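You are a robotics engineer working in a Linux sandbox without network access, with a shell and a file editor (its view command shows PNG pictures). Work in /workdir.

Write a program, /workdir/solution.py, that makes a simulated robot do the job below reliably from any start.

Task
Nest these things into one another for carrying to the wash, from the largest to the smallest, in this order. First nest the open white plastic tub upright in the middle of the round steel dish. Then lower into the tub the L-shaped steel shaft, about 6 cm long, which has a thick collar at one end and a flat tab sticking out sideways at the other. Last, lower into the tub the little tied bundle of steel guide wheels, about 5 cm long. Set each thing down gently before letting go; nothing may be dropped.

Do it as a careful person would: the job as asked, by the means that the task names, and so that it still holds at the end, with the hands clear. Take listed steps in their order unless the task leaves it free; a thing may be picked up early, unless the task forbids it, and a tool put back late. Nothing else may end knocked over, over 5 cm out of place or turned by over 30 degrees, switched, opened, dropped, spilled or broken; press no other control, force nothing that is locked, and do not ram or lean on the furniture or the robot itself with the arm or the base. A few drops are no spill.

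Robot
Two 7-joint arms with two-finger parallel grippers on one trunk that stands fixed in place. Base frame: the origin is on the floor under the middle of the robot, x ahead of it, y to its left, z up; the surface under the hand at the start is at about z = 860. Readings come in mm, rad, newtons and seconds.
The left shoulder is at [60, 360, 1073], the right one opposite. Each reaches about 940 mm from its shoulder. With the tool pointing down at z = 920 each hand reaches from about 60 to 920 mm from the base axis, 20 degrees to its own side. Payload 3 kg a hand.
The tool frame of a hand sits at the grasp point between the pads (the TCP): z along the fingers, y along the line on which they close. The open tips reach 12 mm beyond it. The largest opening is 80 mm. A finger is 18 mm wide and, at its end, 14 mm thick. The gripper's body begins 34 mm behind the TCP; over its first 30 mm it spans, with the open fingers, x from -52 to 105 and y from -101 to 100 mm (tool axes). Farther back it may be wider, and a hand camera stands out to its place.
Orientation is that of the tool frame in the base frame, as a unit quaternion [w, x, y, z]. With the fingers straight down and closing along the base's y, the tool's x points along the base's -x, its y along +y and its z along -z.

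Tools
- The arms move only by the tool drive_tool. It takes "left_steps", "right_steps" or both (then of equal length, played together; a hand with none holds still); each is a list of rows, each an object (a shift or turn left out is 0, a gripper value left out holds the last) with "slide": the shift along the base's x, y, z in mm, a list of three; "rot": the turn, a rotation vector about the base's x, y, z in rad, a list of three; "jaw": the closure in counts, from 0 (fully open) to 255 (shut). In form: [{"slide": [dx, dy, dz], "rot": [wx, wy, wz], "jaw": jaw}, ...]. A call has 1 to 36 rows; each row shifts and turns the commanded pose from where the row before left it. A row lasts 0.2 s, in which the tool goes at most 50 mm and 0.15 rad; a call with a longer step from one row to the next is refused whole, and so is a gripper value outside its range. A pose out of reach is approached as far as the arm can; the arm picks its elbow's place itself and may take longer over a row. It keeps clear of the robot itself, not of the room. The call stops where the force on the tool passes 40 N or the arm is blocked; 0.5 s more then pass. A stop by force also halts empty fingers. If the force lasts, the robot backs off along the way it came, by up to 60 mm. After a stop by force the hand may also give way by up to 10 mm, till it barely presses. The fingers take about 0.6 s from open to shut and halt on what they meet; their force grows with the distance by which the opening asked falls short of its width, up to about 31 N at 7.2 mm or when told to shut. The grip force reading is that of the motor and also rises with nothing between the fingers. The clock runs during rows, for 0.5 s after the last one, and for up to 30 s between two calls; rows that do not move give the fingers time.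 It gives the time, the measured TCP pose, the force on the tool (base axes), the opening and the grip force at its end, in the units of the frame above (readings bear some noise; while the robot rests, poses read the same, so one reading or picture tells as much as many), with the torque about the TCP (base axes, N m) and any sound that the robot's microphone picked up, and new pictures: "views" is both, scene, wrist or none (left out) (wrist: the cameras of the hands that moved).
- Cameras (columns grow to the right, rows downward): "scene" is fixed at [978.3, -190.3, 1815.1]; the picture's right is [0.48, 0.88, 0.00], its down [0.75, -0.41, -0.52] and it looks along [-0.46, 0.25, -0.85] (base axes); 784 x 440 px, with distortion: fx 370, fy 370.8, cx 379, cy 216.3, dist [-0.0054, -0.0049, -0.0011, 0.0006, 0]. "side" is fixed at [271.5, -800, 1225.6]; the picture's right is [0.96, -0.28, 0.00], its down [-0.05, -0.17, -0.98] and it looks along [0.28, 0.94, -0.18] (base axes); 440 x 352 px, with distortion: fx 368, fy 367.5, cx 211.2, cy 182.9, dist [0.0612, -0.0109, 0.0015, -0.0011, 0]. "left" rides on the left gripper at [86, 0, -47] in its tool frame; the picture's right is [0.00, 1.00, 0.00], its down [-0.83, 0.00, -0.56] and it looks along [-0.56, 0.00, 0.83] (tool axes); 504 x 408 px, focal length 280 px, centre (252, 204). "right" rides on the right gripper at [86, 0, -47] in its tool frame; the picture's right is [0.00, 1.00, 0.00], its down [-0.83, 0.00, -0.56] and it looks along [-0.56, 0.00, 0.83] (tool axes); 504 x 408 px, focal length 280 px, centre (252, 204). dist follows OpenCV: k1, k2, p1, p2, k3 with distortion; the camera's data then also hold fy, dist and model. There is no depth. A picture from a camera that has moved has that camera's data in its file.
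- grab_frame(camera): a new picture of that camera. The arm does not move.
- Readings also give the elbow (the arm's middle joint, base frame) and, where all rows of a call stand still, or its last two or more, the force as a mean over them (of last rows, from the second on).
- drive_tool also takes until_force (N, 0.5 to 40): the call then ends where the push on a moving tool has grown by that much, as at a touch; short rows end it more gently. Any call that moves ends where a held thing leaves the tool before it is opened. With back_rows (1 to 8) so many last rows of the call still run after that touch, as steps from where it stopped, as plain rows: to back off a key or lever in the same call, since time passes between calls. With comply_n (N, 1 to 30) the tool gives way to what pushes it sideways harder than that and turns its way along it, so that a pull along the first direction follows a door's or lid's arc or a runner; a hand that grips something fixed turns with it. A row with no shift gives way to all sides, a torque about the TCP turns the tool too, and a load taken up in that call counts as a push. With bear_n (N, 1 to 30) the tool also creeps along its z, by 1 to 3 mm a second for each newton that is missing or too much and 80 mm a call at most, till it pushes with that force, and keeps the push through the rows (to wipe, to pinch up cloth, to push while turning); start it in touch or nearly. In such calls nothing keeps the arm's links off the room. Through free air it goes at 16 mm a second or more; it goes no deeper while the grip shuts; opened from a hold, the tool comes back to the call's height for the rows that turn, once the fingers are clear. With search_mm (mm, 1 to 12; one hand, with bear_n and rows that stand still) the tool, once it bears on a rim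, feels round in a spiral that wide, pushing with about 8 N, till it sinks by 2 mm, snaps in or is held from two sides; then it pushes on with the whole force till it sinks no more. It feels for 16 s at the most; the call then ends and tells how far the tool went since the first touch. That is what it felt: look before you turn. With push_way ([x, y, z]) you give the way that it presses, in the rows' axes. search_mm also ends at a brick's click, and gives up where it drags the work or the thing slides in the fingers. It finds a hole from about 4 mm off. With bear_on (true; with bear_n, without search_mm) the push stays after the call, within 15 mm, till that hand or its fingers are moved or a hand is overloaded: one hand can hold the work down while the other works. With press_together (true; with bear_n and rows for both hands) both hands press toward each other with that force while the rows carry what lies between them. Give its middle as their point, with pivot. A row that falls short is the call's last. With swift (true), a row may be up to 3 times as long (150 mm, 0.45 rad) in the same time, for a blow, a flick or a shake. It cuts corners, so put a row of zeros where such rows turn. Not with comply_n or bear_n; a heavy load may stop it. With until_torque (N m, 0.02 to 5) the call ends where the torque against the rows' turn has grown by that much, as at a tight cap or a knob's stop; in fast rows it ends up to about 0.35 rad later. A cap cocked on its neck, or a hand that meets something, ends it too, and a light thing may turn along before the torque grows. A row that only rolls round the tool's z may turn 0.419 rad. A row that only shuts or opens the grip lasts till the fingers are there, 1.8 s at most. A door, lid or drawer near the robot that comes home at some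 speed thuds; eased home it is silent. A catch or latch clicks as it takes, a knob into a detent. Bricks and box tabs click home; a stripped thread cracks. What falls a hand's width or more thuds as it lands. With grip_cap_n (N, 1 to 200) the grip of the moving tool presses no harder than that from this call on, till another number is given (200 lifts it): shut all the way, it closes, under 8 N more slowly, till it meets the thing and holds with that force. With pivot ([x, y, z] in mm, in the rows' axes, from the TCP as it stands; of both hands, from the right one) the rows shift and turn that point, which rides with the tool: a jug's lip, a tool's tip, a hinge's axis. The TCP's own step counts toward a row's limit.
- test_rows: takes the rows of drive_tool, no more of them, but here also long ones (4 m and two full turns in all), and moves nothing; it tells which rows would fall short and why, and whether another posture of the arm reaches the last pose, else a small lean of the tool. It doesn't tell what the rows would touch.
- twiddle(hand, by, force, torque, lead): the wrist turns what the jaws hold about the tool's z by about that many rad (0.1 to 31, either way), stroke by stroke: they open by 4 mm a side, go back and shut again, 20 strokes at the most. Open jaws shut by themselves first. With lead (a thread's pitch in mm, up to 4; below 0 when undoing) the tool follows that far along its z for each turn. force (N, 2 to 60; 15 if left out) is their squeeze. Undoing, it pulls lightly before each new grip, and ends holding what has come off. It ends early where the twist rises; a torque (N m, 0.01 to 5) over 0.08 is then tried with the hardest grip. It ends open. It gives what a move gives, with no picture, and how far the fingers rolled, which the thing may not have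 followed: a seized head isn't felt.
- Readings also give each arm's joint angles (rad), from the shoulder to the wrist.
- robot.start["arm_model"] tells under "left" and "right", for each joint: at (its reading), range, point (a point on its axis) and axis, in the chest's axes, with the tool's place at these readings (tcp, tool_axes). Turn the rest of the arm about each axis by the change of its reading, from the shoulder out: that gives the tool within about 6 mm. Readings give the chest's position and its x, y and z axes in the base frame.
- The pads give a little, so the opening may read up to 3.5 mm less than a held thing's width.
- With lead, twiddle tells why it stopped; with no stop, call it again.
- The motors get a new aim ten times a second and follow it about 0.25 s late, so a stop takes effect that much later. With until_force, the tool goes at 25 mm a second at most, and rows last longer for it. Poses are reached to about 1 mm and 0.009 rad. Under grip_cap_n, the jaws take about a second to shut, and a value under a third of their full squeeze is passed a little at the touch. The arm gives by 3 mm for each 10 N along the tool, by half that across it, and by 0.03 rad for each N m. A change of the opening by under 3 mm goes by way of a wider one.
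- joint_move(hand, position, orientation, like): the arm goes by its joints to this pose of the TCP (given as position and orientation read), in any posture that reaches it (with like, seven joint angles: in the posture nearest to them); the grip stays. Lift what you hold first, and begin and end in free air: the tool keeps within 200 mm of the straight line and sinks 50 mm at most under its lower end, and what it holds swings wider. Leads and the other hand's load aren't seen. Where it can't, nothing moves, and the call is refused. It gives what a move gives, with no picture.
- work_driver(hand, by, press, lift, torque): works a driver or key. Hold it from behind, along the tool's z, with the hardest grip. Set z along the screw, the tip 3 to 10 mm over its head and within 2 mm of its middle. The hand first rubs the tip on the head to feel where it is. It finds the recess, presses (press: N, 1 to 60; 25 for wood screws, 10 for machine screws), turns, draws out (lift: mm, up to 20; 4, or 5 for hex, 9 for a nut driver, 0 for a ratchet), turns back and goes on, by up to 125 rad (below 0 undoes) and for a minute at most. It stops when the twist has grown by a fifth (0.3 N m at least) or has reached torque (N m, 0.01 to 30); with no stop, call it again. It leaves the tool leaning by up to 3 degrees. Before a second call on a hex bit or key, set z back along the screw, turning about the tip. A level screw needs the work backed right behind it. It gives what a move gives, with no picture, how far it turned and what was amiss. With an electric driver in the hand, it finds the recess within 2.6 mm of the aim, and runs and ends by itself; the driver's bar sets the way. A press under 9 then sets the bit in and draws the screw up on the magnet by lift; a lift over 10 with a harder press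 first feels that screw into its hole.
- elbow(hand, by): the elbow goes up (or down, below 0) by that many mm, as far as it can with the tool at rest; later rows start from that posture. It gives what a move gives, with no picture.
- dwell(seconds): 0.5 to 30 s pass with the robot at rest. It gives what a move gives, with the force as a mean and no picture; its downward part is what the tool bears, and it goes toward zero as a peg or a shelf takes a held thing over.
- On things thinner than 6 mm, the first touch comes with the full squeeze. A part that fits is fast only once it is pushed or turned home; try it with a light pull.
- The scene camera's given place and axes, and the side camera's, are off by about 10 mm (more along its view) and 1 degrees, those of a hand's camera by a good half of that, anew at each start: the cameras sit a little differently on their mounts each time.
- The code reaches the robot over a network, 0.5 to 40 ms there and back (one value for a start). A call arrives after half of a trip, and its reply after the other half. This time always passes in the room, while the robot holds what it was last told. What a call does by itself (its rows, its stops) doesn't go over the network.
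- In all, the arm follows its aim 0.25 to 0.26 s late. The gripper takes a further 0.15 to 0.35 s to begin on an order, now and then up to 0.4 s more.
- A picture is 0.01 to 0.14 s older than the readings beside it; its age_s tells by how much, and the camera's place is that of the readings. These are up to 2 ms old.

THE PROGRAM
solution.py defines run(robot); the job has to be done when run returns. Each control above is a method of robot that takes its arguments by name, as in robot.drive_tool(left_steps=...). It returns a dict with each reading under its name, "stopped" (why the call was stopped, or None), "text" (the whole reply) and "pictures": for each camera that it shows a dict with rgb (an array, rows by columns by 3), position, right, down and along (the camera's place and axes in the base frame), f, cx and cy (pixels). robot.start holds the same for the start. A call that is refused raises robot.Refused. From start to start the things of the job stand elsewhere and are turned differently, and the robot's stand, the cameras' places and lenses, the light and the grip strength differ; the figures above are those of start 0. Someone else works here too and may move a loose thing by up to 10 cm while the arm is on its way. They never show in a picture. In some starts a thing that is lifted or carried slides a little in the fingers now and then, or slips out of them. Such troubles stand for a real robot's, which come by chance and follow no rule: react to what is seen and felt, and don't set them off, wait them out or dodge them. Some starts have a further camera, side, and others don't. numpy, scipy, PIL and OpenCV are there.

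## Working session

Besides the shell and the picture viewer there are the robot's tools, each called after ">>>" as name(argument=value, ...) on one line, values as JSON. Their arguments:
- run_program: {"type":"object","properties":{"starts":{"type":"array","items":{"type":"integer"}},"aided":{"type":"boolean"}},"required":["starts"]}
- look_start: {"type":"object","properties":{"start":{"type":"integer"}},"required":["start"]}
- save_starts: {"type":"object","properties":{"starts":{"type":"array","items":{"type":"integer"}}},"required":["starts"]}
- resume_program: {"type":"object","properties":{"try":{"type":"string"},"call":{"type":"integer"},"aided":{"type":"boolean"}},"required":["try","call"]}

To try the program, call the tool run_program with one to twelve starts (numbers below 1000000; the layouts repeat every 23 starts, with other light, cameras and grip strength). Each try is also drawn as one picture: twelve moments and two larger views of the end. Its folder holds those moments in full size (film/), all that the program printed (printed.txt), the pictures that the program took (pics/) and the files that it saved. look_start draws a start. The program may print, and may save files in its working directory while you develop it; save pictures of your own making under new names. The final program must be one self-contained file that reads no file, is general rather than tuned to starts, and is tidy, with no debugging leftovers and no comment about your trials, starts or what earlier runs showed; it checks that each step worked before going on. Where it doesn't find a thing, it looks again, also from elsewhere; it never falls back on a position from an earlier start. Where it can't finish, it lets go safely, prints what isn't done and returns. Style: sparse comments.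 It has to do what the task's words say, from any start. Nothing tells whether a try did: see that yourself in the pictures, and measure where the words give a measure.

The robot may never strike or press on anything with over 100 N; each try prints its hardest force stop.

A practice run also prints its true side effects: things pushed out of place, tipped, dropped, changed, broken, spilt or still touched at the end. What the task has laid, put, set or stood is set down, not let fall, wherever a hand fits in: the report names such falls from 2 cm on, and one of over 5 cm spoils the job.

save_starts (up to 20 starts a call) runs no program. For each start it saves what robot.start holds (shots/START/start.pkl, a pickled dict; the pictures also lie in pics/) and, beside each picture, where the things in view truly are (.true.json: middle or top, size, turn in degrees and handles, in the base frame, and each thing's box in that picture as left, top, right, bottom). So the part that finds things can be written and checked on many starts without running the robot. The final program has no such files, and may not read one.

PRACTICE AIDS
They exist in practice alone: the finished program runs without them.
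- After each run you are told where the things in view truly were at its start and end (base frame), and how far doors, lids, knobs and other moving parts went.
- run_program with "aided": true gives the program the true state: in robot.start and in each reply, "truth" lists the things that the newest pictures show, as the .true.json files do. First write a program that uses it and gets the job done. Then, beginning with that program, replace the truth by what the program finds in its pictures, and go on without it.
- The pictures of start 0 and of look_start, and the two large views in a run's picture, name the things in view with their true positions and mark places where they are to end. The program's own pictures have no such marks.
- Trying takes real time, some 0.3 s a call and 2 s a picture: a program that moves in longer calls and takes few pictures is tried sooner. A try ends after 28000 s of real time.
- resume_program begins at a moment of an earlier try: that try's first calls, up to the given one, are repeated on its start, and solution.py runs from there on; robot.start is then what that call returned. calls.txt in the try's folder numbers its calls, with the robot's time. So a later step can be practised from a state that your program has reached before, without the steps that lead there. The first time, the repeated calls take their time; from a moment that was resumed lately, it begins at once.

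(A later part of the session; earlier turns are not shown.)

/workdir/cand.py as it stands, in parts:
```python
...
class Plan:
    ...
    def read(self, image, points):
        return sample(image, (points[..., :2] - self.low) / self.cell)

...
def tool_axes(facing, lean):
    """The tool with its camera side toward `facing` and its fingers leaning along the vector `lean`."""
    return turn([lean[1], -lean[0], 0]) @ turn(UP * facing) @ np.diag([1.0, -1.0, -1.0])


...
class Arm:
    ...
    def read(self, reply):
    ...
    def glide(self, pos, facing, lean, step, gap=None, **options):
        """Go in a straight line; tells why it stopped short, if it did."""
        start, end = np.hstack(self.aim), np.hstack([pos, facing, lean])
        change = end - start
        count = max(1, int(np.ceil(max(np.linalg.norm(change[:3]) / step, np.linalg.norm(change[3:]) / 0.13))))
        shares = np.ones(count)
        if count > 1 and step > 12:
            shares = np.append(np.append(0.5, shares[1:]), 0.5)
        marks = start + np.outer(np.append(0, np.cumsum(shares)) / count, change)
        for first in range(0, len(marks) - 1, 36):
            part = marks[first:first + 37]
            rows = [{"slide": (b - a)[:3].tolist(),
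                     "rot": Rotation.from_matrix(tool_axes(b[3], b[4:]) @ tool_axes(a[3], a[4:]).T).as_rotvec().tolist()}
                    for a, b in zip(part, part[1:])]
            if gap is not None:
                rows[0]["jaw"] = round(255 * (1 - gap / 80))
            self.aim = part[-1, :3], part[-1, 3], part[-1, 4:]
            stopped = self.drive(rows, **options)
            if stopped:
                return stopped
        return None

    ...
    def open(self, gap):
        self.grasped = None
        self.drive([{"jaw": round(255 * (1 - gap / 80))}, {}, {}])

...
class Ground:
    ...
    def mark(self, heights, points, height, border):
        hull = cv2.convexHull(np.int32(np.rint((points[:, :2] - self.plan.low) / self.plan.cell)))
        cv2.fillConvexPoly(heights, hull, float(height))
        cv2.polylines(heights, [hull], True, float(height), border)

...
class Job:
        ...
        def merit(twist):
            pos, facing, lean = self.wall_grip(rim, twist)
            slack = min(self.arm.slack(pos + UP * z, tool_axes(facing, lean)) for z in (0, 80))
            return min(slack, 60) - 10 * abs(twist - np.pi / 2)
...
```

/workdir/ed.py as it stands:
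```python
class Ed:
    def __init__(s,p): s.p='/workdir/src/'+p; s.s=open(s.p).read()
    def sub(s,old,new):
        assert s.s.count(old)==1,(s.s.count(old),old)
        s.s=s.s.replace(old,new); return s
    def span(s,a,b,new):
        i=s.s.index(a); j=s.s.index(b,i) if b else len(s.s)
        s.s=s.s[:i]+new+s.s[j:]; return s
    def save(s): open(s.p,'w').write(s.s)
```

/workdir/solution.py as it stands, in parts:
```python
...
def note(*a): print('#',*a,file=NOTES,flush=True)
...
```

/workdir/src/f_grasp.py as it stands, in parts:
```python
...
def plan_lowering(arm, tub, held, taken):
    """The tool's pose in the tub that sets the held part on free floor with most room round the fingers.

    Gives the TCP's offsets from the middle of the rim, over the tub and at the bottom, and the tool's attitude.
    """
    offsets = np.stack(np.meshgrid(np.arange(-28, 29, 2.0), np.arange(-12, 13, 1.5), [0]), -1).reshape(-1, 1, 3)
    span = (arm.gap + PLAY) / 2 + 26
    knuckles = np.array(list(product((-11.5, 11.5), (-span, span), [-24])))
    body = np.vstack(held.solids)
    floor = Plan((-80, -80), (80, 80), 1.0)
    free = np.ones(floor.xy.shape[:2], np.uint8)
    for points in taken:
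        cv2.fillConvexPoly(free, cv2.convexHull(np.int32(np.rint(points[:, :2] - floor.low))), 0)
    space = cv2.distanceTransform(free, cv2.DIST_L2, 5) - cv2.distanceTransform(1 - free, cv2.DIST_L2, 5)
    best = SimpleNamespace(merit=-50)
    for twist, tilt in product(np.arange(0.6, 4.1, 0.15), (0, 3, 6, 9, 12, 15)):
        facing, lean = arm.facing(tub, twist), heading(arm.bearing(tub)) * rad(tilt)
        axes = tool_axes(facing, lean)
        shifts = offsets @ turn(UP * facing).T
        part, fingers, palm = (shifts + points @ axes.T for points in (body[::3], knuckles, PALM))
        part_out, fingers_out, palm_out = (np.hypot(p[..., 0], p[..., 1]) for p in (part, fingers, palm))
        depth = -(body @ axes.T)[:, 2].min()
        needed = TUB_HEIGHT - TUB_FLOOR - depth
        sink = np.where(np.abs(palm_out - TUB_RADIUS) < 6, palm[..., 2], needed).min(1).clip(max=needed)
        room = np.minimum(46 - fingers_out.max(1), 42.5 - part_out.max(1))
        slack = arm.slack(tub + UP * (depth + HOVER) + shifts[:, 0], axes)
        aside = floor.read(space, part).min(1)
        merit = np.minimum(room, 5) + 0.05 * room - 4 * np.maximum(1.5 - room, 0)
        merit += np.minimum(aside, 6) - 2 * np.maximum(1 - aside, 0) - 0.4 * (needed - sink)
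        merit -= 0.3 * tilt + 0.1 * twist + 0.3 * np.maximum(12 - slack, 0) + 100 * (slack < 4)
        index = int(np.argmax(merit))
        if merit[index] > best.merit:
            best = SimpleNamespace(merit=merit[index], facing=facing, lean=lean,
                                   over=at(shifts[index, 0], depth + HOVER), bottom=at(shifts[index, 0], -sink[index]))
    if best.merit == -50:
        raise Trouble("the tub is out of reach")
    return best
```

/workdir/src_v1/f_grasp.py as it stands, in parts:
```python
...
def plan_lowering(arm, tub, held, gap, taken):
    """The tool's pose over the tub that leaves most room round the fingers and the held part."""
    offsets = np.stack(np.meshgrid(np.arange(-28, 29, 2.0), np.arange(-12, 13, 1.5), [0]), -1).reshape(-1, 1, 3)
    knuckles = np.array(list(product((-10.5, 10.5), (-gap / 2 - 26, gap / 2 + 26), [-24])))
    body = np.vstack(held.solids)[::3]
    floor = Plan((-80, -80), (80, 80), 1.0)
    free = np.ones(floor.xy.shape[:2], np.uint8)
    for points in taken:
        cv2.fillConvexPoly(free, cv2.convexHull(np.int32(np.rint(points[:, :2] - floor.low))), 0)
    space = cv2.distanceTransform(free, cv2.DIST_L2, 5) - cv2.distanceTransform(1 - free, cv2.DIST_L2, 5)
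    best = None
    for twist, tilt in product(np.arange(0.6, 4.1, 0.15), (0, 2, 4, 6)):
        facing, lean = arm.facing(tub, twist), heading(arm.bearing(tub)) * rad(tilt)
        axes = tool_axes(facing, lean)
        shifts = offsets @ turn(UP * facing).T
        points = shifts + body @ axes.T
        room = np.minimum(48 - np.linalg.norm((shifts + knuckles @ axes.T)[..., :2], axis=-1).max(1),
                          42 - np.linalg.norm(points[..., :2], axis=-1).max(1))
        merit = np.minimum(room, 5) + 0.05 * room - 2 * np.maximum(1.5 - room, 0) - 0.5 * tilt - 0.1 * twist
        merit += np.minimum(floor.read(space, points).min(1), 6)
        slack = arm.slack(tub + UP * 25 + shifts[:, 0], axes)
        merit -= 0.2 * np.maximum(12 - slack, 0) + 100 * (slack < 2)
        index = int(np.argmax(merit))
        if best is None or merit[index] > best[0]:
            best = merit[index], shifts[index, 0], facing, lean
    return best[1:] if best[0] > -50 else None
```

```bash
cd /workdir && cp src_v3/f_grasp.py src/f_grasp.py && python3 - <<'E'
from ed import Ed
e=Ed('f_grasp.py')
e.sub("np.arange(-28, 29, 2.0)","np.arange(-20, 21, 2.0)")
e.sub("""    best = SimpleNamespace(merit=-50)
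""","""    best = None
""")
e.sub("""        merit -= 0.3 * tilt + 0.1 * twist + 0.3 * np.maximum(12 - slack, 0) + 100 * (slack < 4)
        index = int(np.argmax(merit))
        if merit[index] > best.merit:
""","""        merit -= 0.3 * tilt + 0.1 * twist + 0.3 * np.maximum(12 - slack, 0) + 100 * (slack < 4)
        index = int(np.argmax(merit))
        if merit[index] > (-50 if best is None else best.merit):
""")
e.sub("""    if best.merit == -50:
""","""    if best is None:
""")
e.save()
E
sh build.sh final && cp solution.py cand.py && python3 t30.py cand.py 0; python3 t30.py cand.py 1 | sed -n '3p;5p'; awk 'length>120{print FILENAME": "FNR": "length}' solution.py; python3 - <<'E'
import ast,collections
src=open('/workdir/solution.py').read(); t=ast.parse(src)
names=collections.Counter(n.id for n in ast.walk(t) if isinstance(n,ast.Name) and isinstance(n.ctx,ast.Load))
attrs=collections.Counter(n.attr for n in ast.walk(t) if isinstance(n,ast.Attribute) and isinstance(n.ctx,ast.Load))
for n in ast.walk(t):
    if isinstance(n,(ast.FunctionDef,ast.ClassDef)) and not names[n.name] and not attrs[n.name] and n.name not in('__init__','run'): print('unused def',n.name)
    if isinstance(n,ast.Attribute) and isinstance(n.ctx,ast.Store) and not attrs[n.attr]: print('unused attr',n.attr,n.lineno)
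    if isinstance(n,ast.Call) and getattr(n.func,'id','')=='SimpleNamespace':
        for k in n.keywords:
            if not attrs[k.arg]: print('unused field',k.arg,n.lineno)
    if isinstance(n,ast.FunctionDef):
        st={x.id for x in ast.walk(n) if isinstance(x,ast.Name) and isinstance(x.ctx,ast.Store)}|{a.arg for a in n.args.args}
        ld={x.id for x in ast.walk(n) if isinstance(x,ast.Name) and isinstance(x.ctx,ast.Load)}
        u=st-ld-{'_','self'}
        if u: print('unused local',n.name,u)
for n in t.body:
    if isinstance(n,ast.Assign):
        for x in ast.walk(n.targets[0]):
            if isinstance(x,ast.Name) and not names[x.id]: print('unused const',x.id)
E
```

```text
[442. 221.] s tcp[-10  -0 -32.4] kn[-10 -0.] lean[0 0.] tw0.6 out39 gap0 aside0 m8.6 0.9s | w tcp[-20  0 -32.8] kn[-20  0.] lean[0 0.] tw2.4 out37 gap0 aside2 m3.5 1.2s
[300. 200.] s tcp[-10 -0 -34.] kn[-10 -0.] lean[0 0.] tw0.6 out40 gap0 aside0 m8.6 0.9s | w tcp[-20  0 -34.] kn[-20  0.] lean[0 0.] tw2.4 out36 gap0 aside1 m3.2 1.2s
[521. 312.] s tcp[ -4  -3 -27.3] kn[-0.6 -1.3] lean[-8.1 -4 ] tw3.6 out37 gap0 aside0 m7.4 0.9s | w tcp[ 20  1.5 -32.1] kn[20.9 0.7] lean[-2.2 2 ] tw2.4 out34 gap0 aside1 m-1.8 1.2s
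[430. 220.] s tcp[ -4  -1.5 -23 ] kn[-3.2 -0.5] lean[-1.8 -2.4] tw4.1 out37 gap0 aside0 m9.8 0.9s | w tcp[-20  -0 -29.9] kn[-20 -0.] lean[0 0.] tw2.4 out42 gap0 aside1 m1.0 1.0s
[540. 320.] s tcp[ -4  0 -15.5] kn[2.2 0.1] lean[-15  -0.1] tw3.2 out34 gap0 aside0 m6.5 0.9s | w tcp[-18  1.5 -25.1] kn[-19.8 -3.2] lean[ 4.3 11.2] tw1.2 out42 gap2 aside1 m-6.9 1.2s
[400. 110.] s tcp[ -8 -0 -28.] kn[-8 -0.] lean[0 0.] tw0.6 out39 gap0 aside0 m9.4 0.8s | w tcp[-20  -0 -31.3] kn[-20 -0.] lean[0 0.] tw2.4 out39 gap0 aside3 m4.6 1.0s
[521. 312.] s tcp[ -4  3 -27.4] kn[-0.6 1.4] lean[-8.1 3.8] tw2.7 out37 gap0 aside0 m7.4 0.9s | w tcp[-18  1.5 -30.1] kn[-19.2 -0.7] lean[3 5.2] tw1.1 out36 gap2 aside2 m1.5 1.1s
[540. 320.] s tcp[ -2  4.5 -19 ] kn[ 1.1 -0.9] lean[-7.6 12.9] tw2.1 out33 gap0 aside0 m6.6 0.9s | w tcp[-18  1.5 -28.3] kn[-21.1 -0.6] lean[7.4 5.1] tw0.6 out40 gap0 aside5 m1.7 1.1s
solution.py: 454: 121
```

```bash
cd /workdir && python3 - <<'E'
from ed import Ed
e=Ed('e_arm.py')
e.sub("""            rows = [{"slide": (b - a)[:3].tolist(),
                     "rot": Rotation.from_matrix(tool_axes(b[3], b[4:]) @ tool_axes(a[3], a[4:]).T).as_rotvec().tolist()}
                    for a, b in zip(part, part[1:])]
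""","""            attitudes = Rotation.from_matrix([tool_axes(mark[3], mark[4:]) for mark in part])
            slides, turns = np.diff(part[:, :3], axis=0), (attitudes[1:] * attitudes[:-1].inv()).as_rotvec()
            rows = [{"slide": slide, "rot": rot} for slide, rot in zip(slides.tolist(), turns.tolist())]
""")
e.save()
E
sh build.sh final && cp solution.py cand.py && python3 - <<'E'
import numpy as np, solution_v1_final as A, cand as B
rng=np.random.default_rng(0); worst=0
for i in range(200):
    got=[]; aim=(rng.normal(size=3)*100,rng.normal(),np.append(rng.normal(size=2)*.2,0)); to=(rng.normal(size=3)*100,rng.normal(),np.append(rng.normal(size=2)*.2,0)); step=rng.choice([2,15,45])
    if i%10==0: to=aim
    for S in (A,B):
        a=S.Arm.__new__(S.Arm); a.aim=aim; rows=[]; a.drive=lambda r,**k: rows.extend(r)
        a.glide(*to,step,gap=20); got.append(np.array([r['slide']+r['rot']+[r.get('jaw',-1)] for r in rows]))
    worst=max(worst,np.abs(got[0]-got[1]).max())
print('rows differ by',worst)
E
awk 'length>120' solution.py; grep -c "note(\|Spy\|truth\|open(['\"]" solution.py; diff solution_v1_final.py solution.py
```

```text
rows differ by 5.828670879282072e-16
0
453,455c453,455
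<             rows = [{"slide": (b - a)[:3].tolist(),
<                      "rot": Rotation.from_matrix(tool_axes(b[3], b[4:]) @ tool_axes(a[3], a[4:]).T).as_rotvec().tolist()}
<                     for a, b in zip(part, part[1:])]
---
>             attitudes = Rotation.from_matrix([tool_axes(mark[3], mark[4:]) for mark in part])
>             slides, turns = np.diff(part[:, :3], axis=0), (attitudes[1:] * attitudes[:-1].inv()).as_rotvec()
>             rows = [{"slide": slide, "rot": rot} for slide, rot in zip(slides.tolist(), turns.tolist())]
658c658
<     offsets = np.stack(np.meshgrid(np.arange(-28, 29, 2.0), np.arange(-12, 13, 1.5), [0]), -1).reshape(-1, 1, 3)
---
>     offsets = np.stack(np.meshgrid(np.arange(-20, 21, 2.0), np.arange(-12, 13, 1.5), [0]), -1).reshape(-1, 1, 3)
667c667
<     best = SimpleNamespace(merit=-50)
---
>     best = None
684c684
<         if merit[index] > best.merit:
---
>         if merit[index] > (-50 if best is None else best.merit):
687c687
<     if best.merit == -50:
---
>     if best is None:
```

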